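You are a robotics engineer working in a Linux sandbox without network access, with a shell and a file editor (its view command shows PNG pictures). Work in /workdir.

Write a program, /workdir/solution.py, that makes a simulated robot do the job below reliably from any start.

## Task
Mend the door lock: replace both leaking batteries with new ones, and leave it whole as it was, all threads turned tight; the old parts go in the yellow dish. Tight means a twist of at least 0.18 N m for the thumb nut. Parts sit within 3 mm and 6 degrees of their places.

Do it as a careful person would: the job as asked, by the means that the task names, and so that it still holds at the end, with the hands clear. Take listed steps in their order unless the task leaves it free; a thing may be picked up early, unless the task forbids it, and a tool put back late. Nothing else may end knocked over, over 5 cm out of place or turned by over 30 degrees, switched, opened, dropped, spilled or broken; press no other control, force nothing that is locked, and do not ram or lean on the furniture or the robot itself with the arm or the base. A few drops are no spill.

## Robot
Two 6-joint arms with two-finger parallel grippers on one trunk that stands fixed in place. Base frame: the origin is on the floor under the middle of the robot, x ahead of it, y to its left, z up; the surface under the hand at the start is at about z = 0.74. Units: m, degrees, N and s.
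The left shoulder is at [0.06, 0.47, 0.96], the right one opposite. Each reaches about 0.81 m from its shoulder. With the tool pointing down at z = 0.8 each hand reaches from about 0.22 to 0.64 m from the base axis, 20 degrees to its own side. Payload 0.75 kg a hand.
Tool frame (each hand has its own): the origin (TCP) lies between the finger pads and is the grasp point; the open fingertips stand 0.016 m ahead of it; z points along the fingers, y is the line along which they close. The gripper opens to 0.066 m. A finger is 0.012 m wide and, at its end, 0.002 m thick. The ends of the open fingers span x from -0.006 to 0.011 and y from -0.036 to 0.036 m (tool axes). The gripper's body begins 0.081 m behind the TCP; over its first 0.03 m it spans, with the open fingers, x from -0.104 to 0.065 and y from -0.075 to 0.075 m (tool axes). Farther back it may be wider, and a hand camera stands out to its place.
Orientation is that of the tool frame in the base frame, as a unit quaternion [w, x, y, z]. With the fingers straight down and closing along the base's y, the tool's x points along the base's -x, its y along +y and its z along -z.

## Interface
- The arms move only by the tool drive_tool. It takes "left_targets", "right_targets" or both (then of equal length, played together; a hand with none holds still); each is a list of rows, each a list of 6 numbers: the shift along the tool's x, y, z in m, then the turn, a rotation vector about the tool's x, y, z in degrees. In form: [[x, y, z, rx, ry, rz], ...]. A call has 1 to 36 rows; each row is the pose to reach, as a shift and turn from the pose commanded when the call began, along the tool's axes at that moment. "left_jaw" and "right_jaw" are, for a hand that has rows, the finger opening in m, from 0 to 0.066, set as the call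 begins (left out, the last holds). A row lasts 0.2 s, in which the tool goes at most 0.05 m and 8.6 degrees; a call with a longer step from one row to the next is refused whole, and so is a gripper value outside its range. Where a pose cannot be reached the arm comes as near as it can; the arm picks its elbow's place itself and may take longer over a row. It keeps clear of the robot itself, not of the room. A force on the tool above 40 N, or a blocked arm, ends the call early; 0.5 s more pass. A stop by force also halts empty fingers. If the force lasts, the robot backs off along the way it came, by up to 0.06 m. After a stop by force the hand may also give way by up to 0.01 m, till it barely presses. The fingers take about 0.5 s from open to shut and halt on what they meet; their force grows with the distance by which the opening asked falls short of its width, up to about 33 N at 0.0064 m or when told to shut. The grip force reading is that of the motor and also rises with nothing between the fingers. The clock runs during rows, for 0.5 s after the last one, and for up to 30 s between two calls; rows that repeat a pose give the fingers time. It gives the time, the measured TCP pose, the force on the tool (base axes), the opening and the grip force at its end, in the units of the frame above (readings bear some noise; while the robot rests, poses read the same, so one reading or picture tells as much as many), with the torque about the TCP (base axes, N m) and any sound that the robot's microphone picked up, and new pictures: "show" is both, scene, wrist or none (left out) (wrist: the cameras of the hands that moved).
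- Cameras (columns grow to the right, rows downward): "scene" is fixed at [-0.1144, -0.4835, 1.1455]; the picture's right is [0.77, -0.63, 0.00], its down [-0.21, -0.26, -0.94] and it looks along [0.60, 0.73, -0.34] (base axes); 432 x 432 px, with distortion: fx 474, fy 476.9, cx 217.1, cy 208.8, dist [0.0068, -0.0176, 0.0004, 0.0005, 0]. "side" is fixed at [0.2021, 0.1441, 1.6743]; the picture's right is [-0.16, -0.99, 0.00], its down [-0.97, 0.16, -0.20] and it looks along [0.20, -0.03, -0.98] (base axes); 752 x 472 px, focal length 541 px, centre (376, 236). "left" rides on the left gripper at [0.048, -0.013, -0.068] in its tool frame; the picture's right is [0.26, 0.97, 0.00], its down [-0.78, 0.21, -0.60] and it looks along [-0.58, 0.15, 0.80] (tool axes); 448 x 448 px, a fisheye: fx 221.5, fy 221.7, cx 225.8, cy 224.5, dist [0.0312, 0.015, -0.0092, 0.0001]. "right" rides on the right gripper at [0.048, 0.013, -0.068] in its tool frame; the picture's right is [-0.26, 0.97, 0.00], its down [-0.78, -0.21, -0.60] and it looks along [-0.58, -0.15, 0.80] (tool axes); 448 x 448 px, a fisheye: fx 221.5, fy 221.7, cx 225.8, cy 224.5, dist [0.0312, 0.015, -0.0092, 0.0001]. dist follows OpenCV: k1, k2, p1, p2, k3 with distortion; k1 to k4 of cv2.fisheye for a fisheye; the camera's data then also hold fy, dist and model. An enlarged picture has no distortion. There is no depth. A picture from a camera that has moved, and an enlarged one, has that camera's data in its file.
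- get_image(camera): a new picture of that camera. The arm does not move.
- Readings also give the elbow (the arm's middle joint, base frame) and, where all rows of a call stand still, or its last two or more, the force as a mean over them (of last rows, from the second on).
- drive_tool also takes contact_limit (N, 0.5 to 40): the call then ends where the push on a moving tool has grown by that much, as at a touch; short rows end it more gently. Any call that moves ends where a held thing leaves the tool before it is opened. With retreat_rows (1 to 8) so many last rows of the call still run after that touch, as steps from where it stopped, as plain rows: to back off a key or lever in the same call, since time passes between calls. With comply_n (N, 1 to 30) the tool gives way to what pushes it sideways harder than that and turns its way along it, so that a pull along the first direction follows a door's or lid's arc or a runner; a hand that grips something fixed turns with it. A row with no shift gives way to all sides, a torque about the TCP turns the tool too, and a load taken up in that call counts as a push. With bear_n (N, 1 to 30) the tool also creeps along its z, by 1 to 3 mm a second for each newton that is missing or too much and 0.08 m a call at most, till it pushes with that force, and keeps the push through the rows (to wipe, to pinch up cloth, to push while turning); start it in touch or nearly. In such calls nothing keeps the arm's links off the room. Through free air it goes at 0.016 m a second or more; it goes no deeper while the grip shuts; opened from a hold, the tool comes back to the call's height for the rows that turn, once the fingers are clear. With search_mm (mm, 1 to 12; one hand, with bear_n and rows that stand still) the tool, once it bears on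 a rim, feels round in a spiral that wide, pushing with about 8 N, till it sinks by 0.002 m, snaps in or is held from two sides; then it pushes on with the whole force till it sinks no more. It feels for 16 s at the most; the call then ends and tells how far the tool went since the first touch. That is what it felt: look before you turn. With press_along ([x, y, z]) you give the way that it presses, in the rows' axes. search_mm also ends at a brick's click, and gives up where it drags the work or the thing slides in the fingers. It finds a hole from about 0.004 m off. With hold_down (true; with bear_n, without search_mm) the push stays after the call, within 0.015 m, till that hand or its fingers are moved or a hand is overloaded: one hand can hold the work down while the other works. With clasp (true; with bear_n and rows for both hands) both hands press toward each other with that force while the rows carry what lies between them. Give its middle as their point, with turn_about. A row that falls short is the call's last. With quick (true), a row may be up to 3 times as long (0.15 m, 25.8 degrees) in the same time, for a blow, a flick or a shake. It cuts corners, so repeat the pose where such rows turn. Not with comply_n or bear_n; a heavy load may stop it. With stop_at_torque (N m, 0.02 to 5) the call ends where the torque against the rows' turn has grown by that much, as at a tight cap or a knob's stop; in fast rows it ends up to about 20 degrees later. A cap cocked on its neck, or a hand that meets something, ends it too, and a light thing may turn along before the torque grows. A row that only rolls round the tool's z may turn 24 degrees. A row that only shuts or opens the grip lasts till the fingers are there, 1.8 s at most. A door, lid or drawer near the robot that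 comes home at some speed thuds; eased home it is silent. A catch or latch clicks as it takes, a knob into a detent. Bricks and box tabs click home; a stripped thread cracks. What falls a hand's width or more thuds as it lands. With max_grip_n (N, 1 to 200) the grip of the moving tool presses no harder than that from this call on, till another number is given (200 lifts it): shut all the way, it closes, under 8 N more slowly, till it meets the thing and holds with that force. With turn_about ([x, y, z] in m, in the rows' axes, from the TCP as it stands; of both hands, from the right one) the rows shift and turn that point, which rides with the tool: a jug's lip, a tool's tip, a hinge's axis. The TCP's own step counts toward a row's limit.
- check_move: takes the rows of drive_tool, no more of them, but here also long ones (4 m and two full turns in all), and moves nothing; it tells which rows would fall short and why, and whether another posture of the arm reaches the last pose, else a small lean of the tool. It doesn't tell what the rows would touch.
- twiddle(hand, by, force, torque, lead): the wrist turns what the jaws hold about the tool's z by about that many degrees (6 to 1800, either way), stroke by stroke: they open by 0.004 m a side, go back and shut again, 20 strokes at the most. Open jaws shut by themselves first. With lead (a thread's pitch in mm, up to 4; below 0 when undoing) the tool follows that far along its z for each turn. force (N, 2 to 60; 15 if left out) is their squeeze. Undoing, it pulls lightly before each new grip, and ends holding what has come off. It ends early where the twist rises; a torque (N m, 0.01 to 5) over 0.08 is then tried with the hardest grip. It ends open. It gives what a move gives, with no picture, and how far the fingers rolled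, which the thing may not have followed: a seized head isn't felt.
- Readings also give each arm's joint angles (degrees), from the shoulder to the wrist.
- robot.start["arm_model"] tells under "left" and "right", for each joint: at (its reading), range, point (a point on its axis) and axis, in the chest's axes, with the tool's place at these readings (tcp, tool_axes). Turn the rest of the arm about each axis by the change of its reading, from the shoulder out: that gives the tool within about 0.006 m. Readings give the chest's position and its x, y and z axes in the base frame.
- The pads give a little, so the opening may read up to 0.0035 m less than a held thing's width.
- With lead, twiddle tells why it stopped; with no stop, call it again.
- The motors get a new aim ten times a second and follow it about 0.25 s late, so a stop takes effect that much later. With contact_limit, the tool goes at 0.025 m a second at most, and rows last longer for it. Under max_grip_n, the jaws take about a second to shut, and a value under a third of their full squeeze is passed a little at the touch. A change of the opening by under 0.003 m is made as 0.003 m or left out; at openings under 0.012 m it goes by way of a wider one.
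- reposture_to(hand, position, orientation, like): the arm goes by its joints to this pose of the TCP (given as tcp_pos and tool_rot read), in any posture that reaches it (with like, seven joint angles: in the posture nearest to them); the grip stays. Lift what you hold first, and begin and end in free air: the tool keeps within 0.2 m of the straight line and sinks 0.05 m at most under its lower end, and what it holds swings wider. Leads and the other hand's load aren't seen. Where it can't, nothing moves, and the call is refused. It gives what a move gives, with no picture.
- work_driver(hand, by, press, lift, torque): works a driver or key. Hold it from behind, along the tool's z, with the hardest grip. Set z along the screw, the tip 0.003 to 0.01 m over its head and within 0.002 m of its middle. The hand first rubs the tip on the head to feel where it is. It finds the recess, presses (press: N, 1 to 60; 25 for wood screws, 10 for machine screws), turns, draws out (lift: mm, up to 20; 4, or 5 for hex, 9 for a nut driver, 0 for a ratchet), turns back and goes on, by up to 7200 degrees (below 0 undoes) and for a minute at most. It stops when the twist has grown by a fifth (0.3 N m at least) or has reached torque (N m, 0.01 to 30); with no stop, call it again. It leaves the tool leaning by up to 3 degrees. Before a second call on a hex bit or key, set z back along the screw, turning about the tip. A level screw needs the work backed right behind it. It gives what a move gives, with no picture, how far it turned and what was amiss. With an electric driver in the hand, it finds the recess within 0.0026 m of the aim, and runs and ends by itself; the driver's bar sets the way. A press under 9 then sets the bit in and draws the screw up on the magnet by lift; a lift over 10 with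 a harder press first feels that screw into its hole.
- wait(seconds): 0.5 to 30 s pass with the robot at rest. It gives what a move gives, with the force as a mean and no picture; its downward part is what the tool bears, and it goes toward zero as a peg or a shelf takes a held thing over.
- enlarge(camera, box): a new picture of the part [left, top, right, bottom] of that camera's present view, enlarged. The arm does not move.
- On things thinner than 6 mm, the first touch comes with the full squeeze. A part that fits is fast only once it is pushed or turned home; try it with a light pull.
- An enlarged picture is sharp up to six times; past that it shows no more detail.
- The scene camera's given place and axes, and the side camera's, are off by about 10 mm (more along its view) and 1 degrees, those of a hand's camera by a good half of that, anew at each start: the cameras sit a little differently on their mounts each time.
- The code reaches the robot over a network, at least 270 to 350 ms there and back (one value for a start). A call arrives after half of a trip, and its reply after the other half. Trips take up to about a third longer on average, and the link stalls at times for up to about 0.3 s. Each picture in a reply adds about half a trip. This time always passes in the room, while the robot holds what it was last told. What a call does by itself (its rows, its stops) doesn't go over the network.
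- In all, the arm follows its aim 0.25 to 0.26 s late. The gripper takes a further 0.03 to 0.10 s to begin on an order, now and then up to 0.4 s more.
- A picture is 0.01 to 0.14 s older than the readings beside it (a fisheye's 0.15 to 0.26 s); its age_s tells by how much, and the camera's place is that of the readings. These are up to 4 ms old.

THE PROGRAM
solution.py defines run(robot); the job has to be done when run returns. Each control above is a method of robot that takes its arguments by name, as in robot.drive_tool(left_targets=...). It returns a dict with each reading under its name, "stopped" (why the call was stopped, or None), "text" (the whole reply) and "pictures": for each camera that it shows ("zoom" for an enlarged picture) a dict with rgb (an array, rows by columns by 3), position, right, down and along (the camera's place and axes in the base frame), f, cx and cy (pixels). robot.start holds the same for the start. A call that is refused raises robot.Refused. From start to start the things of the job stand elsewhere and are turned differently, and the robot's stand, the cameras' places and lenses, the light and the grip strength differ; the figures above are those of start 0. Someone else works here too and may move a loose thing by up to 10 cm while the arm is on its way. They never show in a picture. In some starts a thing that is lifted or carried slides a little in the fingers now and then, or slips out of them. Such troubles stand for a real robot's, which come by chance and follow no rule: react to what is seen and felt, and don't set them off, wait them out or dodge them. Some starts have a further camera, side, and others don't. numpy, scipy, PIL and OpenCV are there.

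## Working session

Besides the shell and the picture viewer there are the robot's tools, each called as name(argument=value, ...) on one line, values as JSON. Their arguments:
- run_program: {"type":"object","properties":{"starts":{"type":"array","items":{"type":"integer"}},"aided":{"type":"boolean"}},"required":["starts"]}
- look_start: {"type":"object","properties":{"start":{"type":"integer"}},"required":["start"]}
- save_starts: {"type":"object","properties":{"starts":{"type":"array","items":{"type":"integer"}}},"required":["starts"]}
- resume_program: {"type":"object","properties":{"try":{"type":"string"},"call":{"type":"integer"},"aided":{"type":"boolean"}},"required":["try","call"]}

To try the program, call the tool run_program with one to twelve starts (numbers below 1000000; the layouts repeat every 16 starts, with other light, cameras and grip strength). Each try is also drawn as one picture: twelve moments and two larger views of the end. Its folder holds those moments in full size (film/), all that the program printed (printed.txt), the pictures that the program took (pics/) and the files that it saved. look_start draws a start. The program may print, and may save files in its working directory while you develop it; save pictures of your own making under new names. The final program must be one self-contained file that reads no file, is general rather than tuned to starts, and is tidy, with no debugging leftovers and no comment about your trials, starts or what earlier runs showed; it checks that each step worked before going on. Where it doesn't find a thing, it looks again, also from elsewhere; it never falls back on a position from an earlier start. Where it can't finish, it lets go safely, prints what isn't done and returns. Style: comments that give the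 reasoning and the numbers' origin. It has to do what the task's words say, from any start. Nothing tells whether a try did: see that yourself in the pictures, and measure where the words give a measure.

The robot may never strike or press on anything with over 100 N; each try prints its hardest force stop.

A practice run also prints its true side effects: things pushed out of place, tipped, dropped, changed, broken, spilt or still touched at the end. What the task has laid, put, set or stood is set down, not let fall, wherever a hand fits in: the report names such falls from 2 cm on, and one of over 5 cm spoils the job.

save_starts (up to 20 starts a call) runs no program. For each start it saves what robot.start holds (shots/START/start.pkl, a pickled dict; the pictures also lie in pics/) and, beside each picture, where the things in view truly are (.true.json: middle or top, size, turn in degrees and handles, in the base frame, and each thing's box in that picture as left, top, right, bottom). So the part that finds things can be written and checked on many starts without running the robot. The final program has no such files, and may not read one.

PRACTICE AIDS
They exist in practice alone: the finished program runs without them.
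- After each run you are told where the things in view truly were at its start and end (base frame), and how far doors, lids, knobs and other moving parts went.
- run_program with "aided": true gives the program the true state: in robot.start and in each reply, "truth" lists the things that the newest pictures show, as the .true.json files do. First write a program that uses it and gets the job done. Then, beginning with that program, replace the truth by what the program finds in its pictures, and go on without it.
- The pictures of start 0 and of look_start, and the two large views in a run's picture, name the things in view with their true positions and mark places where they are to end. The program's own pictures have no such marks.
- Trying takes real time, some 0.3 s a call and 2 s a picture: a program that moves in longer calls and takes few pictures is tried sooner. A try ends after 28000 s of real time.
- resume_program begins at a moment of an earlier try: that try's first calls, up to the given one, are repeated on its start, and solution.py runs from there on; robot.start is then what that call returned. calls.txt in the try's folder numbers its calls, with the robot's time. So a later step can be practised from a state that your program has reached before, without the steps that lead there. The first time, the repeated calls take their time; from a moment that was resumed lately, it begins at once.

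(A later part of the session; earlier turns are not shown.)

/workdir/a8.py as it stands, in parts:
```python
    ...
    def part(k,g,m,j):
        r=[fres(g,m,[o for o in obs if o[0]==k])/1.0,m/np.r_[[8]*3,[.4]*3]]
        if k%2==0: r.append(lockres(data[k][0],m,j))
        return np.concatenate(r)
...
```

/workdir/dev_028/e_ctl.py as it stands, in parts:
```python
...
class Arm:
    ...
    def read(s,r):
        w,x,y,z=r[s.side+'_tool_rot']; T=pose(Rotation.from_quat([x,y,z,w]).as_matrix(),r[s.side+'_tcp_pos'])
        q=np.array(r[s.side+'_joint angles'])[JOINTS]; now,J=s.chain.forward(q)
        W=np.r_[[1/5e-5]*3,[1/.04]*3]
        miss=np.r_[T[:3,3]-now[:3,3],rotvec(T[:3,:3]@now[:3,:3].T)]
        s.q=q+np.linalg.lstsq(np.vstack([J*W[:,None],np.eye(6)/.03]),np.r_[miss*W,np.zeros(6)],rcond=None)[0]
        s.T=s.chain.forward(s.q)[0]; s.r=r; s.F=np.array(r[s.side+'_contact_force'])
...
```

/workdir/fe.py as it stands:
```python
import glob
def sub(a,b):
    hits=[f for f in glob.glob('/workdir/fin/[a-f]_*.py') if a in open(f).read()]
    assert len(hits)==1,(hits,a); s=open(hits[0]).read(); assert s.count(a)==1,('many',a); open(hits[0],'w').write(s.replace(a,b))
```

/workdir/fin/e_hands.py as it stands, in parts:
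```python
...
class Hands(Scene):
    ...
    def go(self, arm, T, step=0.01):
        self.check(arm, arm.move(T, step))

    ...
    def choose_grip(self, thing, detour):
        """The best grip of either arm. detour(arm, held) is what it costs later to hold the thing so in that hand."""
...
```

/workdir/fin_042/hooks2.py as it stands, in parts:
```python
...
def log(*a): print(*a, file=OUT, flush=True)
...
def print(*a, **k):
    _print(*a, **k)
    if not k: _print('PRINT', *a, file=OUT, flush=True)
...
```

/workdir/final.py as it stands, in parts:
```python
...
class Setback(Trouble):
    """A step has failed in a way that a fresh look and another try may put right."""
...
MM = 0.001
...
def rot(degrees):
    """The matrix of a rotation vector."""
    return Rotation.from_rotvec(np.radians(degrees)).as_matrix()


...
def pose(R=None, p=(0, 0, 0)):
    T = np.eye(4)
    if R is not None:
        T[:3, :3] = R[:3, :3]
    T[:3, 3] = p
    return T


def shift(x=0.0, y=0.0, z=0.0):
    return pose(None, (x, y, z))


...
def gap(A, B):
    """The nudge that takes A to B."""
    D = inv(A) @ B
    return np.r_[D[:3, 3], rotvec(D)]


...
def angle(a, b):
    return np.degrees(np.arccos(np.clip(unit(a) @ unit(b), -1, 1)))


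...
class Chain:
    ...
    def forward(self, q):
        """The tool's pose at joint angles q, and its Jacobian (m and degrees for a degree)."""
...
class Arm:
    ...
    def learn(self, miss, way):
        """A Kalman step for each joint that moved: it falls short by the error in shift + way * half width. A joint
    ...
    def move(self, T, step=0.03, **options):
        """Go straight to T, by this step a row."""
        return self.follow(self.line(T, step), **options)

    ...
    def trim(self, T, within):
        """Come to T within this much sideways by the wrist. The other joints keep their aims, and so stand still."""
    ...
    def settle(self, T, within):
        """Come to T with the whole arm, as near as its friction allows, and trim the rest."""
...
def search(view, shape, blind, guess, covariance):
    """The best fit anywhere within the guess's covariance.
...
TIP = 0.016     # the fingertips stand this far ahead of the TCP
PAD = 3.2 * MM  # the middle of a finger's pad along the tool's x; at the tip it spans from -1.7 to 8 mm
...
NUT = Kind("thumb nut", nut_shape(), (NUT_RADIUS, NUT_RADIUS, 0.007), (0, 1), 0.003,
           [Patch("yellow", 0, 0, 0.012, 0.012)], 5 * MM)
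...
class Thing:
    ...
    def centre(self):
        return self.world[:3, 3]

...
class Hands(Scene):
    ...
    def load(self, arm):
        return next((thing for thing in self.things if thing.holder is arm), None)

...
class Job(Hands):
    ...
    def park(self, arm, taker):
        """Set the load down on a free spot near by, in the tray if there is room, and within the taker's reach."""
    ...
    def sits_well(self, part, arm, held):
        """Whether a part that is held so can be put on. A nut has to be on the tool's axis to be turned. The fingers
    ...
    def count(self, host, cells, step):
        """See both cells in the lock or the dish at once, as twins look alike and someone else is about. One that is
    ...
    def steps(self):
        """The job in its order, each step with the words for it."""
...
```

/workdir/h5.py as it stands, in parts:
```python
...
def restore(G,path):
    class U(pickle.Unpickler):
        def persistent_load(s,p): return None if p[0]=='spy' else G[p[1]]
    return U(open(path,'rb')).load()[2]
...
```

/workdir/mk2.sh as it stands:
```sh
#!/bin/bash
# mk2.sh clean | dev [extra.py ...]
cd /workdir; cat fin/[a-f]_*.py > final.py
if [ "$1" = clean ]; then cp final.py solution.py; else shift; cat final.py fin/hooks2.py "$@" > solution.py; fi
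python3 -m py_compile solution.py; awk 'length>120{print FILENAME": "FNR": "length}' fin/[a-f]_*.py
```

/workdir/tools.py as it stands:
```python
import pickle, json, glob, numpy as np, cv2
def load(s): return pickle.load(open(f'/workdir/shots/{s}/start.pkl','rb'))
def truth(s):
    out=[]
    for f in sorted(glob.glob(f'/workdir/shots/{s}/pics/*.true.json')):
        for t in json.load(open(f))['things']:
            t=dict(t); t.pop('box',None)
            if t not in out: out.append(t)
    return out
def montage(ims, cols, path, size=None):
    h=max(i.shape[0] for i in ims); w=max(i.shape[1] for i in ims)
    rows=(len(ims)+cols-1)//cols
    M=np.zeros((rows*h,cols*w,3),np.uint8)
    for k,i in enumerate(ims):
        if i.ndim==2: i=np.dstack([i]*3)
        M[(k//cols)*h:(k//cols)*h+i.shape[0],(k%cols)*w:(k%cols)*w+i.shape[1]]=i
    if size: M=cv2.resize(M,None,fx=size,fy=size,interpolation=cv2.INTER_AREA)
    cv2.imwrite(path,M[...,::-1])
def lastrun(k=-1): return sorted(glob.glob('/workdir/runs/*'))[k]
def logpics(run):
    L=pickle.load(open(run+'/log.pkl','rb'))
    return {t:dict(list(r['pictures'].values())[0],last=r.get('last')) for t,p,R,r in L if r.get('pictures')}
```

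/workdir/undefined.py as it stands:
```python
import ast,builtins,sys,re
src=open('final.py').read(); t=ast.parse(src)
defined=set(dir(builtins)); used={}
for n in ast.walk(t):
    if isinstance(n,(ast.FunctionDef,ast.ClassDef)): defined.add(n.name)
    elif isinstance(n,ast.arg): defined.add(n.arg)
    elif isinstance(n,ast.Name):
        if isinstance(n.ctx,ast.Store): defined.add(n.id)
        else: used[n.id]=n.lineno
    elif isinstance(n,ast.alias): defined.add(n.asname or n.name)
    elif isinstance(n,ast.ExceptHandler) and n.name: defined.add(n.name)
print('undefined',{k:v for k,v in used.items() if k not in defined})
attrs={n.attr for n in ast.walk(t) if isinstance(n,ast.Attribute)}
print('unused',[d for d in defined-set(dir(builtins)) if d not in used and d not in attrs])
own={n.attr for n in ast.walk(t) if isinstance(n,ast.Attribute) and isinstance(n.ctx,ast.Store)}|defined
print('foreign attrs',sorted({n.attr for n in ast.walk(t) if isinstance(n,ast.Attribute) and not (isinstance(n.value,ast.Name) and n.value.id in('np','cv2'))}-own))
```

```bash
cd /workdir; sed -n 300,600p fin/f_job.py
```

```text
            self.shut_on(part, grip)
        height, start = self.height(part), arm.tool
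        self.hold(part, grip)
        if part.kind in CELLS:
            self.unclip(part)
        if not self.comes_free(part):
            self.go(arm, start, 0.003)
            self.seat(part, height)
            raise Setback("the %s has not come off" % part.kind.name)
        self.go(arm, shift(z=0.05 if part is self.cover else 0.04) @ start, 0.005)

    def pick(self, thing, detour):
        """Get the thing into a hand, wherever it is. Tells whether it is seen there."""
        if thing.holder is self.lock:
            self.take_off(thing)
        elif not isinstance(thing.holder, Arm):
            grip = self.fetch(thing, detour)
            self.shut_on(thing, grip)
            self.hold(thing, grip)
            if not self.lifts(grip.arm):
                self.lose(thing)
                raise Setback("the %s is caught on something" % thing.kind.name)
            self.go(grip.arm, shift(z=0.012) @ grip.arm.tool)
        self.stow(self.other(thing.holder))
        return self.see_load(thing.holder)

    def park(self, arm, taker):
        """Set the load down on a free spot near by, in the tray if there is room, and within the taker's reach."""
        thing = self.load(arm)
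        points = block((0.16, 0.36, 0), (0.39, 0.1, 0), 0.0125)
        points[:, 2] = [self.floor(point) for point in points]
        points = points[points[:, 2] < DISH_Z]
        costs = 10 * norm((points - thing.centre)[:, :2], axis=1) + 3 * (points[:, 2] < TRAY_Z)
        costs += 60 * (taker.distance(points) - 0.55).clip(0)
        for cell in self.new:  # a hand that leans to take a fresh cell needs 15 cm round it
            if cell.known and cell.holder is None:
                costs += 25 * (0.15 - norm((points - cell.centre)[:, :2], axis=1)).clip(0)
        if thing.kind in CELLS:
            spot = self.choose_spot(arm, points, costs, range(0, 360, 30), (0, 10), 0.012, taker)
        else:
            # Where both arms reach is kept free for passing cells over, and long parts lie square to the tray.
            costs += 15 * (0.72 - self.other(arm).distance(points)).clip(0)
            yaws = list(heading(self.tray.place[:2, 0]) + np.arange(0, 360, 90))
            yaws += [heading(thing.world[:2, 0])] * (thing.kind is NUT)
            spot = self.choose_spot(arm, points, costs, yaws, (0,), 0.012)
        if spot is None:
            raise Trouble("there is no room to put down the " + thing.kind.name)
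        self.set_down(arm, spot)

    def lay_aside(self, part):
        if part.holder or self.over_lock(part.centre):
            self.pick(part, self.prefer_worker)
            self.park(part.holder, self.worker)

    def in_dish(self, cell):
        return cell.holder is None and self.dish.covers(cell.centre)

    def throw_out(self, cell):
        """Lay a leaking cell in the dish. An arm that reaches it only at a stretch would drag the dish, so it puts
        the cell down for the other one; each such round makes it less choosy."""
        for limit in (4, 10, 16, np.inf):
            if self.in_dish(cell):
                break
            self.pick(cell, lambda arm, held: 3 * (arm is not self.nearest_arm(self.dish)))
            arm = cell.holder
            points = apply(self.dish.place, block((0.04, 0.024, 0), (0, 0, -8.5 * MM), 0.008))  # on its floor
            costs = 10 * norm(points - self.dish.centre, axis=1)
            yaws = heading(self.dish.place[:2, 0]) + np.arange(0, 360, 15)
            spot = self.choose_spot(arm, points, costs, yaws, range(0, 26, 5), 0.006, limit=limit)
            if spot:
                self.set_down(arm, spot, self.dish)
            else:
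                self.park(arm, self.other(arm))
        if not self.in_dish(cell):
            raise Trouble("the leaking cell cannot be brought into the dish")
        self.put(cell, inv(self.dish.place) @ cell.place, spread(2, 0.5, 1, 5), self.dish)  # it moves with the dish

    # Putting on ------------------------------------------------------------------------------------------------------

    def seat_pose(self, part, height):
        """The tool's pose at which the part in its fingers is this high over its seat."""
        return self.lock.place @ shift(z=height) @ self.seats[part] @ inv(part.place)

    def sits_well(self, part, arm, held):
        """Whether a part that is held so can be put on. A nut has to be on the tool's axis to be turned. The fingers
        round a cell have to go between the clips, which leave them 4 mm at either side."""
        if arm is not self.worker:
            return False
        if part.kind is NUT:
            return angle(held[:3, 2], -Z) < 4 and abs(held[0, 3]) < 2 * MM
        held = level(held, -Z)
        pad = apply(inv(held), [PAD, 0, TIP - part.kind.bite])
        central = part.kind is not FRESH or abs(pad[0]) < 2 * MM and abs(held[1, 0]) < 0.3
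        return central and angle(held[:3, 2], -Z) < 11 and arm.reaches(self.lock.place @ self.seats[part] @ inv(held))

    def check_seat_in_hand(self, part):
        if not (self.see_load(part.holder) and self.sits_well(part, part.holder, part.place)):
            raise Setback("the %s has slid in the fingers" % part.kind.name)

    def line_up(self, part):
        """Bring the part to 4 mm over its entry. Part and lock are measured by the same camera from nearly the same
        posture, so that the arm's errors cancel."""
        arm, way = part.holder, WAYS[part.kind.name]
        if part.kind is NUT:
            # A nut may go on at any angle: with the wrist at 60 degrees, 220 are left to start the thread.
            upright = arm.joints_for(shift(*(self.lock.place @ self.seats[part])[:3, 3]) @ DOWN)
            if upright is None:
                raise Trouble("the stud is out of reach")
            turn = inv(arm.tool_at(np.r_[upright[:5], 60])) @ self.seat_pose(part, 0)
            part.place = part.place @ spin(-heading(turn[:2, 0]))
        aside = shift(*way.aside * np.sign(arm.mount[:2, 3])) if way.aside else np.eye(4)
        self.travel(arm, self.seat_pose(part, way.clear + 0.013) @ aside)
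        self.check_seat_in_hand(part)
        self.look_at_lock(arm)
        arm.settle(self.seat_pose(part, way.clear + 0.012), 1.5 * MM)
        arm.settle(self.seat_pose(part, way.entry + 4 * MM), 0.8 * MM)
        self.check_seat_in_hand(part)
        if not way.aside:
            self.look_at_lock(arm)
        arm.settle(self.seat_pose(part, way.entry + 4 * MM), 0.5 * MM)

    def push_home(self, part):
        """Go down by 8 mm at a time, which is 20 N if the part is stuck. Where it stalls, the push grows and a part
        that goes over the studs is wiggled. A cell is home when its clips snap or it is down to its seat."""
        arm, way = part.holder, WAYS[part.kind.name]
        stalls, snapped = 0, False
        while stalls < 3:
            before = self.height(part)
            depth = max(before - 8 * MM, way.rest - way.press) - stalls * 2 * MM
            arm.move(self.seat_pose(part, depth), 0.002, free=False)
            stalled = before - self.height(part) < 2 * MM
            if stalled and part.kind is not FRESH and self.height(part) > way.rest + way.slack:
                arm.wiggle((3 + stalls) * MM)
            self.check(arm)
            sideways, height = self.off_seat(part, part.world)
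            astray = sideways > 3.5 * MM  # more than a hole's radius: it has slid down beside the stud
            home = height < way.rest + way.slack and not astray
            snapped = snapped or part.kind is FRESH and "snap" in arm.reply["text"]
            if astray or home and (snapped or part.kind is not FRESH):
                break
            stalls += stalled
        if not (home or snapped):
            raise Setback("the %s did not go in" % part.kind.name)
        self.seat(part, way.rest)
        if part.kind is NUT:
            self.started = part
            self.turn(arm, -STROKE, rate=12)  # with the push still on, so that the thread catches
        arm.follow([arm.q])  # takes the push off

    def put_on(self, part):
        """A part that the other arm has fetched, or that sits badly in the fingers, is put down and taken anew."""
        def detour(arm, held):
            return 2.5 * (not self.sits_well(part, arm, held)) + (arm is not self.worker)

        for _ in range(4):
            if self.pick(part, detour) and self.sits_well(part, part.holder, part.place):
                self.line_up(part)
                self.push_home(part)
                return
            self.park(part.holder, self.worker)
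        raise Trouble("the %s cannot be taken square" % part.kind.name)

    def tighten(self, nut):
        """Run the nut down: six strokes do it, and twice as many are allowed. While it is still high it is pressed on
        its thread, and for the last two strokes the wrist slows, as a stop takes effect 0.25 s late."""
        arm = self.worker
        for _ in range(12):
            self.regrip(nut, Grip(arm), STROKE)
            height = self.height(nut)
            if height > THREAD - 1.5 * MM:
                arm.move(shift(z=-3 * MM) @ arm.tool, free=False)
            free = self.turn(arm, -STROKE, rate=22 if height > 2 * RISE else 6, stop_at_torque=SNUG)
            arm.follow([arm.q])
            if free:
                nut.place = shift(z=-np.clip(height, 0, RISE)) @ nut.place
            elif self.comes_tight(nut):
                return
        self.started = None
        raise Setback("the thumb nut does not come tight")

    def comes_tight(self, nut):
        """Turn a snug nut tight and measure the twist at rest. On the tool's axis the nut is near the pads' edge and
        would roll off it, so it is taken 2.5 mm nearer their middle. The twist rises by 0.011 N m a degree: slow rows
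        keep the overshoot small, and each further step adds 0.03 N m."""
        arm, twists = self.worker, []
        self.regrip(nut, Grip(arm), STROKE, 2.5 * MM)
        stopped = not self.turn(arm, STROKE - 60, rate=3, stop_at_torque=TIGHT)
        for _ in range(6):
            self.turn(arm, arm.aim[5] - 2.5, rate=1)
            twists.append(-arm.settled_twist())
            if stopped and twists[-1] > TIGHT:
                return True
        return np.mean(twists[2:]) > STEADY

    def install(self, part):
        """Put a part on, let go, and check in a picture that it sits within the task's 3 mm and 6 degrees."""
        arm = self.worker
        if part is self.started and part.holder is self.lock:
            self.fetch(part, lambda other, held: 0 if other is arm else np.inf)
        else:
            self.put_on(part)
        if part.kind is NUT:
            self.tighten(part)
        self.withdraw(arm)
        self.seat(part)
        arm.jaws(OPEN)
        found, off = self.probe(self.look_at_lock(arm), part, spread(0.5, 2, 2, 1))
        if found.share < 0.55 or off[2] > 2.5 * MM or norm(off[3:5]) > 5:
            self.started = None
            self.missing.append(part)
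            raise Setback("the %s does not sit in its place" % part.kind.name)

    # The whole -------------------------------------------------------------------------------------------------------

    def count(self, host, cells, step):
        """See both cells in the lock or the dish at once, as twins look alike and someone else is about. One that is
        not there is searched for, and on the next attempt its step is done again."""
        for cell in cells:
            if cell.holder is not host:
                self.persist(partial(step, cell))
        shot = self.outlook(*(self.outlooks_over(host) + OUTLOOKS)[0], host.extent(0.015))
        self.see(shot, host)
        unseen = [cell for cell in cells if not self.track(shot, cell, 0.3 * DRIFTS)]
        for cell in unseen:
            self.find(cell)
        if any(cell.holder is not host for cell in cells):
            raise Setback("a %s is not where it was put" % cells[0].kind.name)

    def steps(self):
        """The job in its order, each step with the words for it."""
        def each(words, step, parts):
            return [(words % part.kind.name, partial(step, part)) for part in parts]

        return [("find the things on the bench", self.survey),
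                *each("take off a %s", self.lay_aside, self.nuts),
                *each("take off the %s", self.lay_aside, (self.cover, self.strap)),
                *each("put a %s in the dish", self.throw_out, self.old),
                *each("put in a %s", self.install, self.new),
                ("count the fresh cells in the lock", partial(self.count, self.lock, self.new, self.install)),
                *each("put on the %s", self.install, (self.strap, self.cover)),
                *each("put on and tighten a %s", self.install, self.nuts),
                ("count the leaking cells in the dish", partial(self.count, self.dish, self.old, self.throw_out))]

    def recover(self):
        """Get the hands up from among the things, the tallest of which ends at z = 0.81, and find what is missing."""
        for arm in self.arms:
            if arm.tool[2, 3] < 0.85:
                if self.load(arm):
                    self.go(arm, shift(z=0.03) @ arm.tool)
                else:
                    self.withdraw(arm)
        while self.missing:
            self.find(self.missing[0])
            self.missing.pop(0)

    def persist(self, step):
        for attempt in range(8):
            try:
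                if attempt or self.missing:
                    self.recover()
                return step()
            except Setback as setback:
                print("Trying again, as %s." % setback)
        raise Trouble("one step has failed eight times")

    def leave(self, arm):
        """Free the hand and stow it. A load is parked or, failing that, lowered until it touches, and let go there."""
        faults = Trouble, self.robot.Refused
        with suppress(*faults):
            if self.load(arm):
                self.go(arm, shift(z=0.03) @ arm.tool)
                self.park(arm, arm)
        with suppress(*faults):
            if self.load(arm):
                arm.move(shift(z=TRAY_Z + TIP - arm.tool[2, 3]) @ arm.tool, 0.005, contact_limit=12)
                self.load(arm).place = None
            if arm.tool[2, 3] < 0.85:
                self.withdraw(arm)
        with suppress(*faults):
            self.stow(arm)


def run(robot):
    job = Job(robot)
    steps = job.steps()
    try:
        while steps:
            job.persist(steps[0][1])
            steps.pop(0)
        print("Both cells are changed, the old ones lie in the dish, and the lock is closed with its nuts tight.")
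    except (Trouble, robot.Refused, np.linalg.LinAlgError) as reason:
        print("Stopped, as %s. Not done: %s." % (reason, "; ".join(words for words, _ in steps)))
    finally:
        for arm in job.arms:
            job.leave(arm)
```

```bash
cd /workdir; cat mm.py; cat fin/hooks2.py; ls runs | tail -20; ls runs/044_start63 | head -20; grep -n -i "again\|CHECKPOINT\|grip" runs/044_start63/log.txt | head -80
```

```text
import sys,cv2,glob,numpy as np
from tools import montage
import pickle
run=sys.argv[1]; ims=[]
for n in sys.argv[2:]:
    if n.startswith('r'):
        im=pickle.load(open('runs/%s/raw_%04d.pkl'%(run,int(n[1:])),'rb'))['rgb']; im=np.clip((im/255.)**.75*255,0,255).astype('u1')
    elif n.startswith('f'): im=cv2.imread(sorted(glob.glob('runs/%s/film/*'%run))[int(n[1:])])[...,::-1]
    else:
        k,*kind=n.split(':'); im=cv2.imread(sorted(glob.glob('runs/%s/see_%04d_%s*.jpg'%(run,int(k),kind[0] if kind else '')))[0])[...,::-1]
    ims.append(np.ascontiguousarray(im))
montage(ims,min(3,len(ims)),'m.png')


# ---- development hooks ----
import pickle, os, sys, time, copyreg
np.set_printoptions(precision=2, suppress=True, linewidth=200)
OUT = open('log.txt', 'w'); FITS=open('fits.pkl','wb')
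def log(*a): print(*a, file=OUT, flush=True)
_print=print
def print(*a, **k):
    _print(*a, **k)
    if not k: _print('PRINT', *a, file=OUT, flush=True)
class Spy:
    def __init__(s, robot, n=0):
        s.robot = robot; s.start = robot.start; s.Refused = robot.Refused; s.n = n; s.truth = robot.start.get('truth')
    def __getattr__(s, name):
        def call(**kw):
            s.n += 1
            r = getattr(s.robot, name)(**kw)
            if r.get('truth'): s.truth = r['truth']
            extra = [l for l in r['text'].split('\n') if l and not l.startswith(('left', 'right', 'chest', 'time_s','stops so far','stopped in')) and name != 'enlarge']
            if name in('enlarge','get_image'): extra=[l for l in r['text'].split('\n') if 'heard' in l]; pickle.dump(list(r['pictures'].values())[0],open('raw_%04d.pkl'%s.n,'wb'))
            if extra or r.get('stopped'): log('   #%d %s:' % (s.n, name), r.get('stopped'), extra)
            return r
        return call
class _P(pickle.Pickler):
    def persistent_id(s,o):
        if isinstance(o,Spy): return ('spy',)
        if isinstance(o,type) and globals().get(o.__name__) is o and o.__module__==__name__: return ('name',o.__name__)
        if type(o).__name__=='Kind':
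            if o.name=='fingers': return ('name','NUT')
            for k in ('LOCK','NUT','COVER','STRAP','FRESH','LEAKING','DISH','TRAY','REST','TUB','LEAFLET'):
                if globals()[k] is o: return ('name',k)
    def reducer_override(s,o):
        if type(o).__module__==__name__ and hasattr(o,'__dict__') and not isinstance(o,type): return (copyreg._reconstructor,(type(o),object,None),o.__dict__)
        return NotImplemented
def checkpoint(name, spy, obj):
    with open('ck_%s.pkl' % name, 'wb') as f: _P(f).dump((spy.n, spy.start, obj))
    log('CHECKPOINT', name, 'call', spy.n)
def restore(path, spy):
    class U(pickle.Unpickler):
        def persistent_load(s,p): return spy if p[0]=='spy' else globals()[p[1]]
    spy.n, spy.start, obj = U(open(path,'rb')).load()
    return obj
def report(scene, arm, view, thing, guess, found, S):
    n=scene.robot.n; g=gap(guess,found.place)
    if not found.count: return
    log('   see #%d %s %-10s share %.2f n %d chi %.0f moved %s %s' % (n, arm.side[0], thing.kind.name, found.share, found.count, g@np.linalg.solve(S,g), np.round(g[:3]*1000,1), np.round(g[3:],1)))
    pickle.dump(dict(n=n,kind=thing.kind.name,held=thing.holder is arm,guess=guess,found=found.place,share=found.share,S=S,width=arm.width,mount=arm.mount,camera=arm.camera,
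        parts=[(o.kind.name,o.place) for o in scene.things if o.holder is thing],others=[(o.kind.name,o.world) for o in scene.things if o.holder is not thing and o is not thing]),FITS); FITS.flush()
    im=np.clip((view.image/255.)**.75*255,0,255).astype('u1'); shape,b=scene.shapes(arm,thing)
    for u in Sketch(view,shape,found.place,b).pixels: cv2.circle(im,tuple(np.round(u).astype(int)),0,(0,255,0),-1)
    cv2.putText(im,'%.2f'%found.share,(4,30),0,.5,(255,255,255),1)
    cv2.imwrite('see_%04d_%s.jpg'%(n,thing.kind.name.replace(' ','_')),im[...,::-1],[1,92])
def state(arm, tag, T=None):
    log('%10s' % tag, arm.side[0], '#%d t %.0f' % (arm.robot.n, arm.reply['time_s']), 'p', (arm.tool[:3, 3] * 1000).round(1), '' if T is None else 'err %s rot %s' % (((arm.tool[:3, 3] - T[:3, 3]) * 1000).round(1), rotvec(arm.tool @ inv(T)).round(1)), 'w %.1f' % (arm.width * 1000), 'F', arm.reply[arm.side+'_contact_force'], 'q6 %.0f' % arm.q[5])
def listing(job):
    for t in job.things: log('   thing', t.kind.name, t.centre * 1000, '%.0f' % heading(t.world[:2, 0]), 'tilt %.1f' % angle(t.world[:3, 2], Z))
    for a in job.arms: log('   offsets', a.offsets, 'mount', a.mount[:3,3]*1000)
def after(cls, name):
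    def deco(f):
        old=getattr(cls,name)
        def new(*a,**k):
            r=old(*a,**k); f(r,*a,**k); return r
        new.__name__=name
        setattr(cls,name,new)
    return deco
@after(Scene,'match')
def _(r,s,shot,thing): report(s,shot.arm,shot.view,thing,r[0].place@inv(nudge(np.eye(4),r[1])),r[0],r[2])
@after(Scene,'probe')
def _(r,s,shot,thing,doubt): log('      probe',thing.kind.name,'seated' if thing.holder is s.lock else '','%.2f'%r[0].share,(r[1][:3]*1000).round(1),r[1][3:].round(1),'obj %.0f'%(r[1]@r[0].information@r[1]))
LEARN=open('learn.pkl','wb')
_learn=Arm.learn
def learn(a,miss,way):
    b=a.burden(a.q); pickle.dump(dict(n=a.robot.n,side=a.side,q=a.q,way=way,y=b*(a.band[:,0]+way*a.band[:,1])+miss,miss=miss,b=b,travelled=0,step=getattr(a,'laststep',None)),LEARN); LEARN.flush()
    _learn(a,miss,way)
Arm.learn=learn
_follow=Arm.follow
def follow(a,path,*x,**k):
    p=a.in_rows(a.q,path); a.laststep=np.array([p[-1]-([a.q]+p)[-2],p[-1]-a.q])
    r=_follow(a,path,*x,**k); a.laststep=None
    return r
Arm.follow=follow
@after(Arm,'trim')
def _(r,a,T,w):
    if sys._getframe(2).f_code.co_name!='settle': state(a,'trim',T)
@after(Arm,'settle')
def _(r,a,T,w): state(a,'settle',T)
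@after(Arm,'lower')
def _(r,a,T): state(a,'lower %s'%r,T)
@after(Arm,'move')
def _(r,a,T,step=0,**k):
    if k.get('free') is False: state(a,'push',T)
@after(Arm,'wiggle')
def _(r,a,w): state(a,'WIGGLE')
@after(Arm,'roll')
def _(r,a,to,**k):
    if a.width<0.03: state(a,'turn %s'%r)
@after(Arm,'settled_twist')
def _(r,a): log('      settled twist %.2f'%-r)
@after(Hands,'shut_on')
def _(r,s,t,g): state(g.arm,'shut h%.1f'%(1000*s.height(t)) if t.holder is s.lock else 'shut')
@after(Hands,'lifts')
def _(r,s,a): state(a,'lifts %s'%r)
@after(Job,'find')
def _(r,s,t): log('   FOUND',t.kind.name,t.centre*1000,t.holder and t.holder.kind.name)
_cheapest=cheapest
def cheapest(options,surcharge,limit=np.inf):
    r=_cheapest(options,surcharge,limit)
    log('   cheapest', None if r is None else '%.2f'%(next(c for c,o in options if o is r)+surcharge(r)), [o.side if isinstance(o, Arm) else np.round(o,3).tolist() for o in r or ()])
    return r
_colour_search=colour_search
def colour_search(shots,kind,floor,least):
    r=_colour_search(shots,kind,floor,least)
    if r: log('   spots',kind.name,[(p[:3,3]*1000).round().tolist()+[round(heading(p[:2,0]))] for p in r[:4]])
    return r
_persist=Job.persist
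DEPTH=[0]
def persist(job,step):
    if DEPTH[0]: log('REDO'); return _persist(job,step)
    k=job.k=getattr(job,'k',-2)+1
    if k>=0: checkpoint(k,job.robot,job)
    if k==0: listing(job)
    log('STEP',k,job.steps()[k+1][0])
    DEPTH[0]=1
    try: _persist(job,step)
    finally: DEPTH[0]=0
    if k==13: listing(job); log('DONE')
Job.persist=persist
_run=run
def run(robot):
    spy=Spy(robot)
    if FROM:
        job=restore('/workdir/runs/%s/ck_%d.pkl'%FROM,spy); job.k=FROM[1]-1; job.started=getattr(job,'started',None)
        for words,step in job.steps()[FROM[1]+1:TO+2]: job.persist(step)
        for arm in job.arms: job.leave(arm)
    else: _run(spy)
FROM=None; TO=13
042_start45
042_start47
042_start54
042_start55
042_start56
042_start62
042_start64
042_start65
044_start41
044_start44
044_start57
044_start58
044_start59
044_start60
044_start61
044_start63
044_start66
044_start67
044_start68
044_start69
calls.txt
ck_0.pkl
ck_1.pkl
ck_10.pkl
ck_11.pkl
ck_12.pkl
ck_13.pkl
ck_2.pkl
ck_3.pkl
ck_4.pkl
ck_5.pkl
ck_6.pkl
ck_7.pkl
ck_8.pkl
ck_9.pkl
film
film.png
fits.pkl
learn.pkl
log.txt
48:CHECKPOINT 0 call 26
117:CHECKPOINT 1 call 84
170:CHECKPOINT 2 call 143
187:CHECKPOINT 3 call 162
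206:CHECKPOINT 4 call 181
230:CHECKPOINT 5 call 208
254:CHECKPOINT 6 call 233
265:PRINT Trying again, as the fingers did not get round the fresh cell.
275:PRINT Trying again, as the fingers did not get round the fresh cell.
285:PRINT Trying again, as the fingers did not get round the fresh cell.
317:CHECKPOINT 7 call 299
349:CHECKPOINT 8 call 325
354:CHECKPOINT 9 call 327
385:CHECKPOINT 10 call 358
414:CHECKPOINT 11 call 389
491:CHECKPOINT 12 call 484
566:CHECKPOINT 13 call 586
```

```bash
cd /workdir; cat h5.py; cat g2.py; df -h . | tail -1
```

```text
import pickle,sys,types,numpy as np,glob
def world(src):
    G={'__name__':'solution'}; exec(src,G); return G
def restore(G,path):
    class U(pickle.Unpickler):
        def persistent_load(s,p): return None if p[0]=='spy' else G[p[1]]
    return U(open(path,'rb')).load()[2]
old=world(''.join(open(f).read() for f in sorted(glob.glob('fin_042/[a-f]_*.py')))); new=world(open('final.py').read())
def best(G,job,part):
    res=[]
    ch=G['cheapest']
    def cheapest(o,s,limit=np.inf):
        r=ch(o,s,limit); res.append(None if r is None else next(c for c,x in o if x is r)+s(r)); return r
    G['cheapest']=cheapest
    try: g=job.choose_grip(part,job.prefer_worker); out='%s %4d %3d %3d %5.2f'%(g.arm.side[0],*g[1:],res[-1])
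    except G['Trouble'] as e: out='TROUBLE 99.99'
    G['cheapest']=ch
    return out
if __name__=='__main__':
  for run in sorted(glob.glob('runs/042_start*')+glob.glob('runs/036_start*')):
    for k in (6,7,9,10,11,12):
        outs=[]
        for G in (old,new):
            try: job=restore(G,'%s/ck_%d.pkl'%(run,k))
            except FileNotFoundError: break
            part=job.steps()[k+1][1].args[0]
            if not part.known: break
            outs.append(best(G,job,part))
        if len(outs)==2 and part.kind.name!='leaking cell' and ('TROUBLE' in outs[0] or outs[0][:-5]!=outs[1][:-5] or abs(float(outs[0][-5:])-float(outs[1][-5:]))>0.5): print(run,k,part.kind.name,outs,flush=True)
  job=restore(new,'runs/042_start44/ck_7.pkl'); G=new
  job.leaflet.place=G['shift'](0.64,0.331,0.74)@G['spin'](-95)
  for yaw in range(-90,90,15):
    job.new[1].place=G['shift'](0.649,0.04,0.7482)@G['spin'](yaw); print(yaw,best(G,job,job.new[1]))
import pickle,glob,sys,numpy as np
exec(open('final.py').read())
np.set_printoptions(precision=2,suppress=True,linewidth=200)
def loadfits(run):
    f=open('runs/%s/fits.pkl'%run,'rb'); out=[]
    try:
        while 1: out.append(pickle.load(f))
    except EOFError: pass
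    return out
if __name__=='__main__':
  for run,ns in (('042_start41',(8,17,41,3)),('042_start55',(8,17,19)),('042_start65',(3,5,8,10))):
    F={d['n']:d for d in loadfits(run) if d['kind']=='fingers'}
    for n in ns:
        if n not in F: continue
        d=F[n]; side='left' if d['mount'][1,3]<0 else 'right'
        view=View(pickle.load(open('runs/%s/raw_%04d.pkl'%(run,n),'rb')))
        guess=inv(MOUNTS[side])
        for sd in ((6,6,.5),(6,12,.5),(6,12,1.5),(8,12,3)):
            H=np.array([gap(guess,inv(nudge(MOUNTS[side],1e-5*e)))/1e-5 for e in np.eye(6)]).T
            S=H@np.diag(spread(sd[0],sd[1],sd[2],sd[2])**2)@H.T
            r=search(view,fingers(d['width']),Shape(),guess,S)
            g=gap(MOUNTS[side],inv(r.place))
            print(run,n,side,sd,'share %.2f'%r.share,g[:3]*1000,g[3:])
/dev/vda        252G   12G   70G  15% /
```

```bash
cd /workdir; sed -n 254,320p runs/044_start63/log.txt; ls runs/044_start63/ | grep -E "raw_02[3-7]"; python3 mm.py 044_start63 r236 r238 238:fresh r263 r254 r271 2>&1 | tail -1
```

```text
CHECKPOINT 6 call 233
STEP 6 put in a fresh cell
   cheapest 11.67 ['left', 0, 0, 0]
   see #236 l tray       share 0.85 n 61 chi 7 moved [ 1.  -3.9 -1.9] [-0.7 -0.1 -0.2]
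   see #236 l cell rest  share 1.00 n 116 chi 4 moved [1.2 2.1 0.2] [ 0.1 -0.1 -0.2]
   see #236 l yellow dish share 0.93 n 160 chi 2 moved [-0.2  0.4  1. ] [0.1 0.2 0. ]
   see #236 l fresh cell share 0.93 n 69 chi 8 moved [-1.  -1.7 -0.1] [-0.1 -0.3  1. ]
   cheapest 11.77 ['left', 0, 0, 0]
   see #238 l fresh cell share 0.84 n 70 chi 10 moved [-0.8  0.2  0.7] [0.  2.6 0.8]
    settle l #240 t 547 p [511.2 166.1 779.8] err [-0.1  0.3  0.2] rot [ 0.1 -0.1 -0.2] w 27.5 F [1.6, -1.4, -1.0] q6 -89
lower False l #243 t 553 p [511.8 165.5 767.9] err [ 0.5 -0.3  8.4] rot [-0.2 -0.3 -0.1] w 29.7 F [-12.9, 7.7, 15.8] q6 -89
PRINT Trying again, as the fingers did not get round the fresh cell.
   cheapest 14.97 ['left', 0, 0, 0]
   see #247 l tray       share 0.77 n 85 chi 1 moved [-0.1 -0.4 -0. ] [0.1 0.1 0.1]
   see #247 l cell rest  share 1.00 n 116 chi 0 moved [-0.3 -0.  -0.2] [-0.  -0.   0.1]
   see #247 l yellow dish share 0.94 n 149 chi 0 moved [-0.   0.  -0.2] [-0.1  0.1  0.1]
   see #247 l fresh cell share 0.93 n 69 chi 1 moved [ 0.5 -0.1 -0.2] [-0.  -0.2  0.1]
   cheapest 15.15 ['left', 0, 0, 0]
   see #249 l fresh cell share 0.85 n 69 chi 3 moved [-0.5  0.1  0.2] [0.  0.8 0.4]
    settle l #254 t 580 p [510.5 166.1 780.9] err [-0.8  0.2  1.2] rot [0.1 0.3 0.1] w 27.7 F [-10.5, 9.3, -0.8] q6 -88
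lower False l #257 t 586 p [510.8 165.8 768.1] err [-0.4 -0.1  8.4] rot [-0.  -0.1 -0.1] w 30.1 F [-14.7, 10.0, 15.2] q6 -89
PRINT Trying again, as the fingers did not get round the fresh cell.
   cheapest 17.03 ['left', 90, -5, 0]
   see #261 l tray       share 0.59 n 18 chi 0 moved [ 0.1 -0.5  0.1] [-0.  -0.  -0.1]
   see #261 l tray       share 0.60 n 19 chi 0 moved [ 0.  -0.4  0. ] [-0.   0.   0.2]
   see #261 l fresh cell share 0.96 n 69 chi 0 moved [ 0.3 -0.1 -0. ] [-0.  -0.   0.1]
   cheapest 16.89 ['left', 90, -5, 0]
   see #263 l fresh cell share 0.94 n 70 chi 2 moved [-0.  -0.1  0.2] [-0.  -0.2  0.6]
    settle l #265 t 610 p [513.5 167.9 780.8] err [0.4 0.  0.9] rot [-0.  -0.1 -0.2] w 45.0 F [-7.1, 4.5, -0.1] q6 2
   #268 drive_tool: stopped in row 5 (left hand): the force on the tool passed its limit at 40 N (the readings are from after the stop); the commanded pose is now the measured one []
lower False l #268 t 616 p [514.9 166.8 769.5] err [ 0.2 -0.4  9.6] rot [-0.  -0.1 -0.9] w 45.0 F [3.1, -2.6, 5.0] q6 2
PRINT Trying again, as the fingers did not get round the fresh cell.
   cheapest 18.15 ['left', 0, 0, 0]
   see #272 l tray       share 0.78 n 88 chi 1 moved [-0.2 -0.7 -0.1] [ 0.1  0.1 -0.1]
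   see #272 l cell rest  share 1.00 n 116 chi 0 moved [-0.4  0.1 -0.1] [-0.  -0.   0.1]
   see #272 l yellow dish share 0.94 n 141 chi 0 moved [ 0.   0.2 -0. ] [-0.   0.1  0. ]
   see #272 l fresh cell share 0.97 n 67 chi 1 moved [ 0.3 -0.2 -0.2] [-0.  -0.1  0.1]
   cheapest 18.07 ['left', 0, 0, 0]
   see #274 l fresh cell share 0.84 n 69 chi 4 moved [-0.9  0.2  0. ] [-0.   0.4  0.2]
    settle l #275 t 638 p [511.  166.6 780.2] err [-0.4  0.2  0.5] rot [-0.   0.1  0.1] w 27.0 F [-8.6, 7.1, -0.9] q6 -88
lower True l #278 t 644 p [513.3 167.1 761.1] err [2.  0.7 1.3] rot [-0.1 -0.2  0.2] w 26.6 F [-3.0, 3.0, -0.4] q6 -88
      shut l #279 t 646 p [513.3 166.6 761.5]  w 15.5 F [-4.3, 3.0, 0.3] q6 -88
lifts True l #280 t 648 p [514.1 165.8 777. ]  w 15.5 F [6.0, -3.3, -0.5] q6 -88
   see #282 l fresh cell share 0.92 n 52 chi 1 moved [ 0.5 -0.  -1. ] [0.  0.7 0.2]
      probe fresh cell  0.92 [ 0.5 -0.  -1. ] [0.  0.7 0.2] obj 17
   see #282 l fresh cell share 0.92 n 52 chi 1 moved [ 0.5 -0.  -1. ] [0.  0.7 0.2]
   see #284 l fresh cell share 0.77 n 52 chi 0 moved [-0.1 -0.   0.1] [0.  0.8 0.2]
      probe fresh cell  0.77 [-0.1 -0.   0.1] [0.  0.8 0.2] obj 2
   see #285 l lock       share 0.86 n 457 chi 1 moved [ 1.4 -0.9  0. ] [-0.2 -0.2  0.2]
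    settle l #286 t 661 p [368.4 204.8 833.3] err [-1.  -0.6  0.4] rot [-0.1 -0.1  0.3] w 15.5 F [-1.7, 0.9, -1.8] q6 54
    settle l #288 t 664 p [369.6 205.5 807.5] err [0.1 0.1 0.5] rot [ 0.  -0.1  0.2] w 15.5 F [1.0, -2.4, -3.0] q6 54
   see #289 l fresh cell share 0.92 n 52 chi 0 moved [-0. -0. -0.] [ 0.   0.1 -0. ]
      probe fresh cell  0.92 [-0. -0. -0.] [ 0.   0.1 -0. ] obj 2
   see #290 l lock       share 0.91 n 307 chi 2 moved [ 0.1 -0.2  0. ] [-0.2  0.1  0.1]
    settle l #290 t 664 p [369.7 205.5 807.4] err [0.1 0.3 0.5] rot [-0.  -0.2  0.2] w 15.5 F [1.0, -2.4, -3.0] q6 54
      push l #291 t 668 p [370.7 204.4 799.9] err [ 1.  -0.7  0.5] rot [-0.2 -0.4  0.2] w 15.5 F [-0.4, -0.6, 4.4] q6 54
      push l #292 t 670 p [370.2 204.  793.4] err [ 0.5 -1.2  1.5] rot [-0.2 -0.2  0.3] w 15.5 F [0.6, -0.9, 7.4] q6 54
   #293 drive_tool: None ['heard: snap']
      push l #293 t 673 p [369.9 204.7 787.9] err [ 0.1 -0.5  2.5] rot [-0.3 -0.4 -0. ] w 15.5 F [1.8, -2.4, 9.0] q6 54
      push l #294 t 675 p [370.5 204.7 786. ] err [ 0.8 -0.5  6.1] rot [-0.1 -0.4 -0. ] w 15.5 F [-14.8, 13.5, 16.3] q6 54
   see #299 l lock       share 0.82 n 475 chi 1 moved [0.1 0.6 0. ] [ 0.   0.1 -0.1]
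   see #299 l fresh cell share 0.93 n 55 chi 1 moved [ 0.7 -0.4  0.4] [-0.   0.2  0.2]
      probe fresh cell seated 0.93 [ 0.7 -0.4  0.4] [-0.   0.2  0.2] obj 40
CHECKPOINT 7 call 299
STEP 7 put in a fresh cell
   cheapest 0.10 ['left', 180, 0, 0]
   see #301 l tray       share 0.89 n 67 chi 4 moved [-1.2 -1.5 -0.1] [-0.3  0.3 -0.5]
raw_0233.pkl
raw_0236.pkl
raw_0238.pkl
raw_0247.pkl
raw_0249.pkl
raw_0261.pkl
raw_0263.pkl
raw_0272.pkl
raw_0274.pkl
FileNotFoundError: [Errno 2] No such file or directory: 'runs/044_start63/raw_0254.pkl'
```

```bash
cd /workdir; python3 mm.py 044_start63 r236 r238 236:tray r261 r263 r274
```

```text
(no output)
```

View /workdir/m.png

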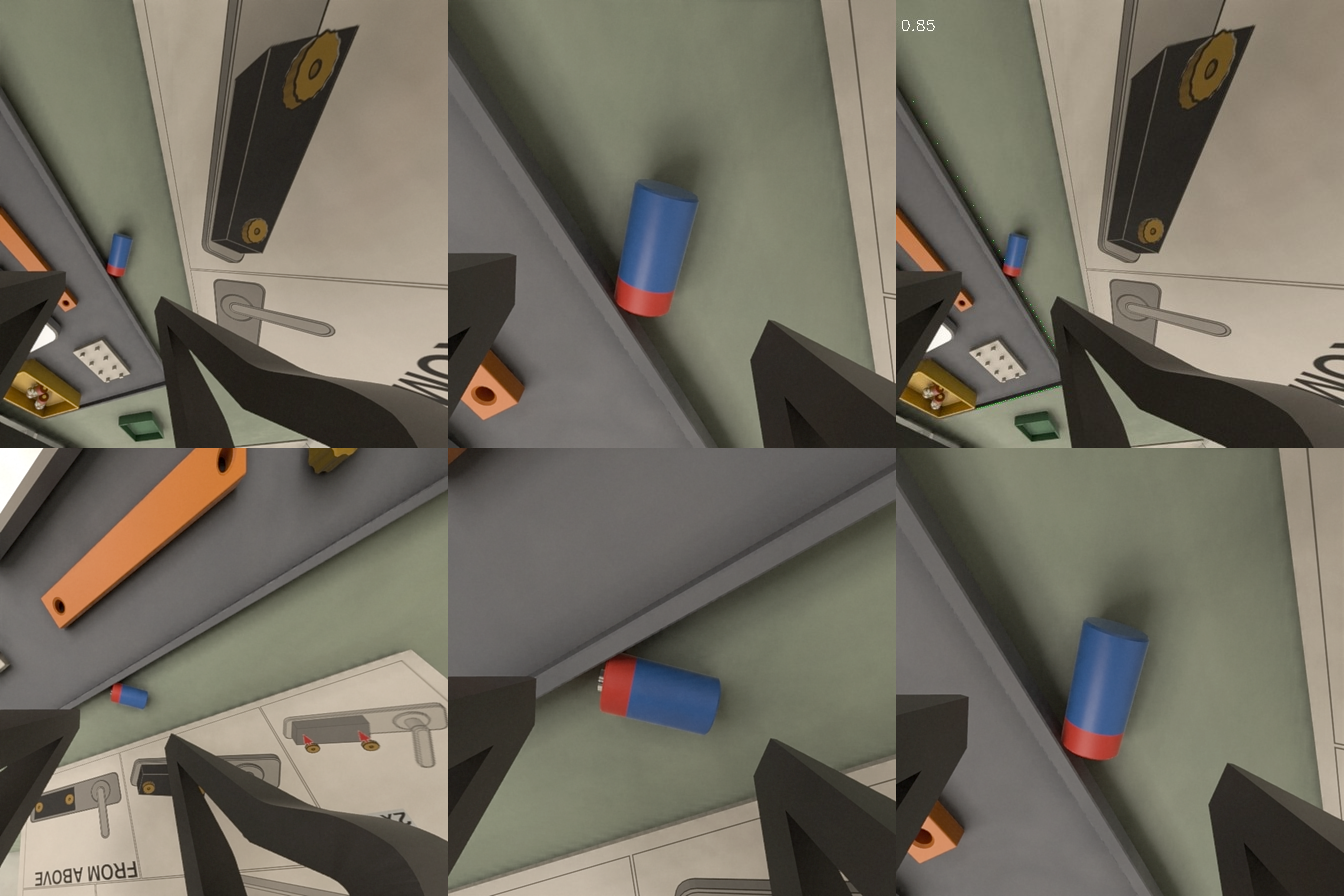

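```bash
cd /workdir; cat > i1.py <<'E'
import pickle,glob,re,numpy as np
exec(open('final.py').read())
from h5 import restore,new
res=[]
for run in sorted(glob.glob('runs/044_start*')):
    job=restore(new,run+'/ck_0.pkl'); arms={a.side:a for a in job.arms}
    f=open(run+'/learn.pkl','rb'); L={}
    try:
        while 1:
            d=pickle.load(f); L[d['n']]=d
    except EOFError: pass
    prev=None
    for l in open(run+'/log.txt'):
        m=re.search(r'#(\d+)',l)
        if l.startswith(('lower',)) and prev and prev[0].strip().startswith('settle'):
            n=int(m.group(1)); first=prev[1]+1
            if first in L:
                d=L[first]; a=arms[d['side']]
                T0=a.chain.forward(d['q'])[0]; T1=a.chain.forward(d['q']+d['miss'])[0]
                res.append((run[-2:],l.split()[1],n-prev[1],-gap(T1,T0)[2]*1000))
        if m: prev=(l,int(m.group(1)))
ok=np.array([r[3] for r in res if r[1]=='True']); print(len(ok),np.percentile(ok,[0,1,10,50,90,99,100]).round(1))
print([r for r in res if r[1]!='True' or r[3]>3])
E
python3 i1.py
```

```text
164 [-4.5 -3.2 -1.5 -0.2  0.8  2.5  3.4]
[('60', 'True', 2, np.float64(3.411299684716651)), ('63', 'False', 3, np.float64(8.565135304973715)), ('63', 'False', 3, np.float64(8.29990334454389))]
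```

```bash
cd /workdir; cp -r fin fin_044; cat > p1.py <<'E'
from fe import sub
sub('''        """Go slowly along the fingers to T. Tells whether they got there; 3 mm short is more than friction explains."""
        for _ in range(3):
            if not self.move(T, 0.005):
                return False
            if gap(T, self.tool)[2] > -0.8 * MM:
                break
        return gap(T, self.tool)[2] > -3 * MM
''','''        """Go slowly along the fingers to T. Tells whether they got there. Friction leaves a move up to 3 mm short and
        another try makes that up; at twice as much the fingers stand on something, and are not pushed again."""
        for _ in range(3):
            if not self.move(T, 0.005):
                return False
            short = -gap(T, self.tool)[2]
            if not 0.8 * MM < short < 6 * MM:
                break
        return short < 3 * MM
''')
sub('''PAD = 3.2 * MM  # the middle of a finger's pad along the tool's x; at the tip it spans from -1.7 to 8 mm''',
    '''PAD = 2.7 * MM  # the middle of a finger's pad along the tool's x, where it touches a part 7 mm back from the tip''')
sub('''            arm.trim(T, 0.6 * MM)  # a clipped cell cannot come to the fingers, so off centre they would drag the lock''',
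    '''            # A clipped cell cannot come to the fingers: off centre they would drag the lock, too deep meet the clips.
            arm.settle(T, 0.6 * MM)''')
sub('''# slanted about the thing's long axis. The last two reach into corners and to the far side.
Grip = namedtuple("Grip", "arm turn pitch slant", defaults=(0, 0, 0))''',
'''# slanted about the thing's long axis. The last two reach into corners and to the far side. It may also be aside from
# the middle, along the pads, by a part of the thing's half size: that frees a cell which has rolled against something.
Grip = namedtuple("Grip", "arm turn pitch slant aside", defaults=(0, 0, 0, 0))''')
sub('''        T = pose(np.c_[np.cross(closing, down), closing, down] @ rot([0, grip.pitch, 0]), centre)
        T = T @ shift(0 if kind is NUT else -PAD, 0, kind.bite - TIP)
''','''        T = pose(np.c_[np.cross(closing, down), closing, down], centre)
        T = T @ shift(grip.aside * kind.half[1 if grip.turn % 180 else 0]) @ pose(rot([0, grip.pitch, 0]))
        T = T @ shift(0 if kind is NUT else -PAD, 0, kind.bite - TIP)
''')
sub('''        slants = [0] if mounted or kind is NUT else range(-40, 41, 5) if loose_cell else range(-15, 16, 5)
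''','''        slants = [0] if mounted or kind is NUT else range(-40, 41, 5) if loose_cell else range(-15, 16, 5)
        asides = (0, -0.45, 0.45) if loose_cell else [0]
''')
sub('''            return abs(grip.pitch) / 10 + awkward + 3 * self.failed_grips.count((thing, grip.arm, grip.turn % 180))
''','''            failures = self.failed_grips.count((thing, grip.arm, grip.turn % 180))
            return abs(grip.pitch) / 10 + awkward + 2 * (grip.aside != 0) + 3 * failures
''')
sub('''product(self.arms, turns, pitches, slants)))''','''product(self.arms, turns, pitches, slants, asides)))''')
sub('''angle(held[:3, 2], -Z) < 11 and''','''angle(held[:3, 2], -Z) < 8 and''')
sub('''        if not (home or snapped):
            raise Setback("the %s did not go in" % part.kind.name)
''','''        if not (home or snapped):
            # The same hold would fail in the same way, so the part is put down, to be taken anew.
            self.go(arm, shift(z=way.clear + 0.013 - height) @ arm.tool, 0.005)
            self.park(arm, arm)
            raise Setback("the %s did not go in" % part.kind.name)
''')
E
python3 p1.py; ./mk2.sh dev; python3 undefined.py
cat > i2.py <<'E'
import time
from h5 import *
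G=new
for run,k in (('044_start63',6),('044_start68',7),('044_start58',6),('044_start58',7),('044_start61',6),('044_start61',7)):
    job=restore(G,'runs/%s/ck_%d.pkl'%(run,k)); part=job.steps()[k+1][1].args[0]
    res=[]; ch=G['cheapest']
    def cheapest(o,s,limit=np.inf):
        r=ch(o,s,limit); res.append(None if r is None else next(c for c,x in o if x is r)+s(r)); return r
    G['cheapest']=cheapest
    det=lambda arm,held: 2.5*(not job.sits_well(part,arm,held))+(arm is not job.worker)
    t=time.time(); g=job.choose_grip(part,det); print(run,k,part.centre.round(3),g.arm.side,g[1:],res,'%.1fs'%(time.time()-t)); G['cheapest']=ch
E
python3 i2.py
```

```text
undefined {}
unused ['run', '_']
foreign attrs ['LinAlgError', 'Refused', '_make', '_replace', 'append', 'argmax', 'as_matrix', 'as_rotvec', 'astype', 'bite', 'cholesky', 'copy', 'crisp', 'default_rng', 'drive_tool', 'enlarge', 'entry', 'extend', 'from_matrix', 'from_quat', 'from_rotvec', 'get', 'get_image', 'index', 'items', 'join', 'lstsq', 'mean', 'patches', 'permutation', 'pitch', 'pop', 'press', 'ravel', 'reduceat', 'reposture_to', 'reshape', 'tolist', 'wait']
044_start63 6 [0.513 0.167 0.749] left (0, 0, -5, 0.45) [np.float64(6.514345121621194)] 8.8sTraceback (most recent call last):
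  File "/workdir/i2.py", line 5, in <module>
    job=restore(G,'runs/%s/ck_%d.pkl'%(run,k)); part=job.steps()[k+1][1].args[0]
  File "/workdir/h5.py", line 7, in restore
    return U(open(path,'rb')).load()[2]
             ~~~~^^^^^^^^^^^
FileNotFoundError: [Errno 2] No such file or directory: 'runs/044_start68/ck_7.pkl'
```

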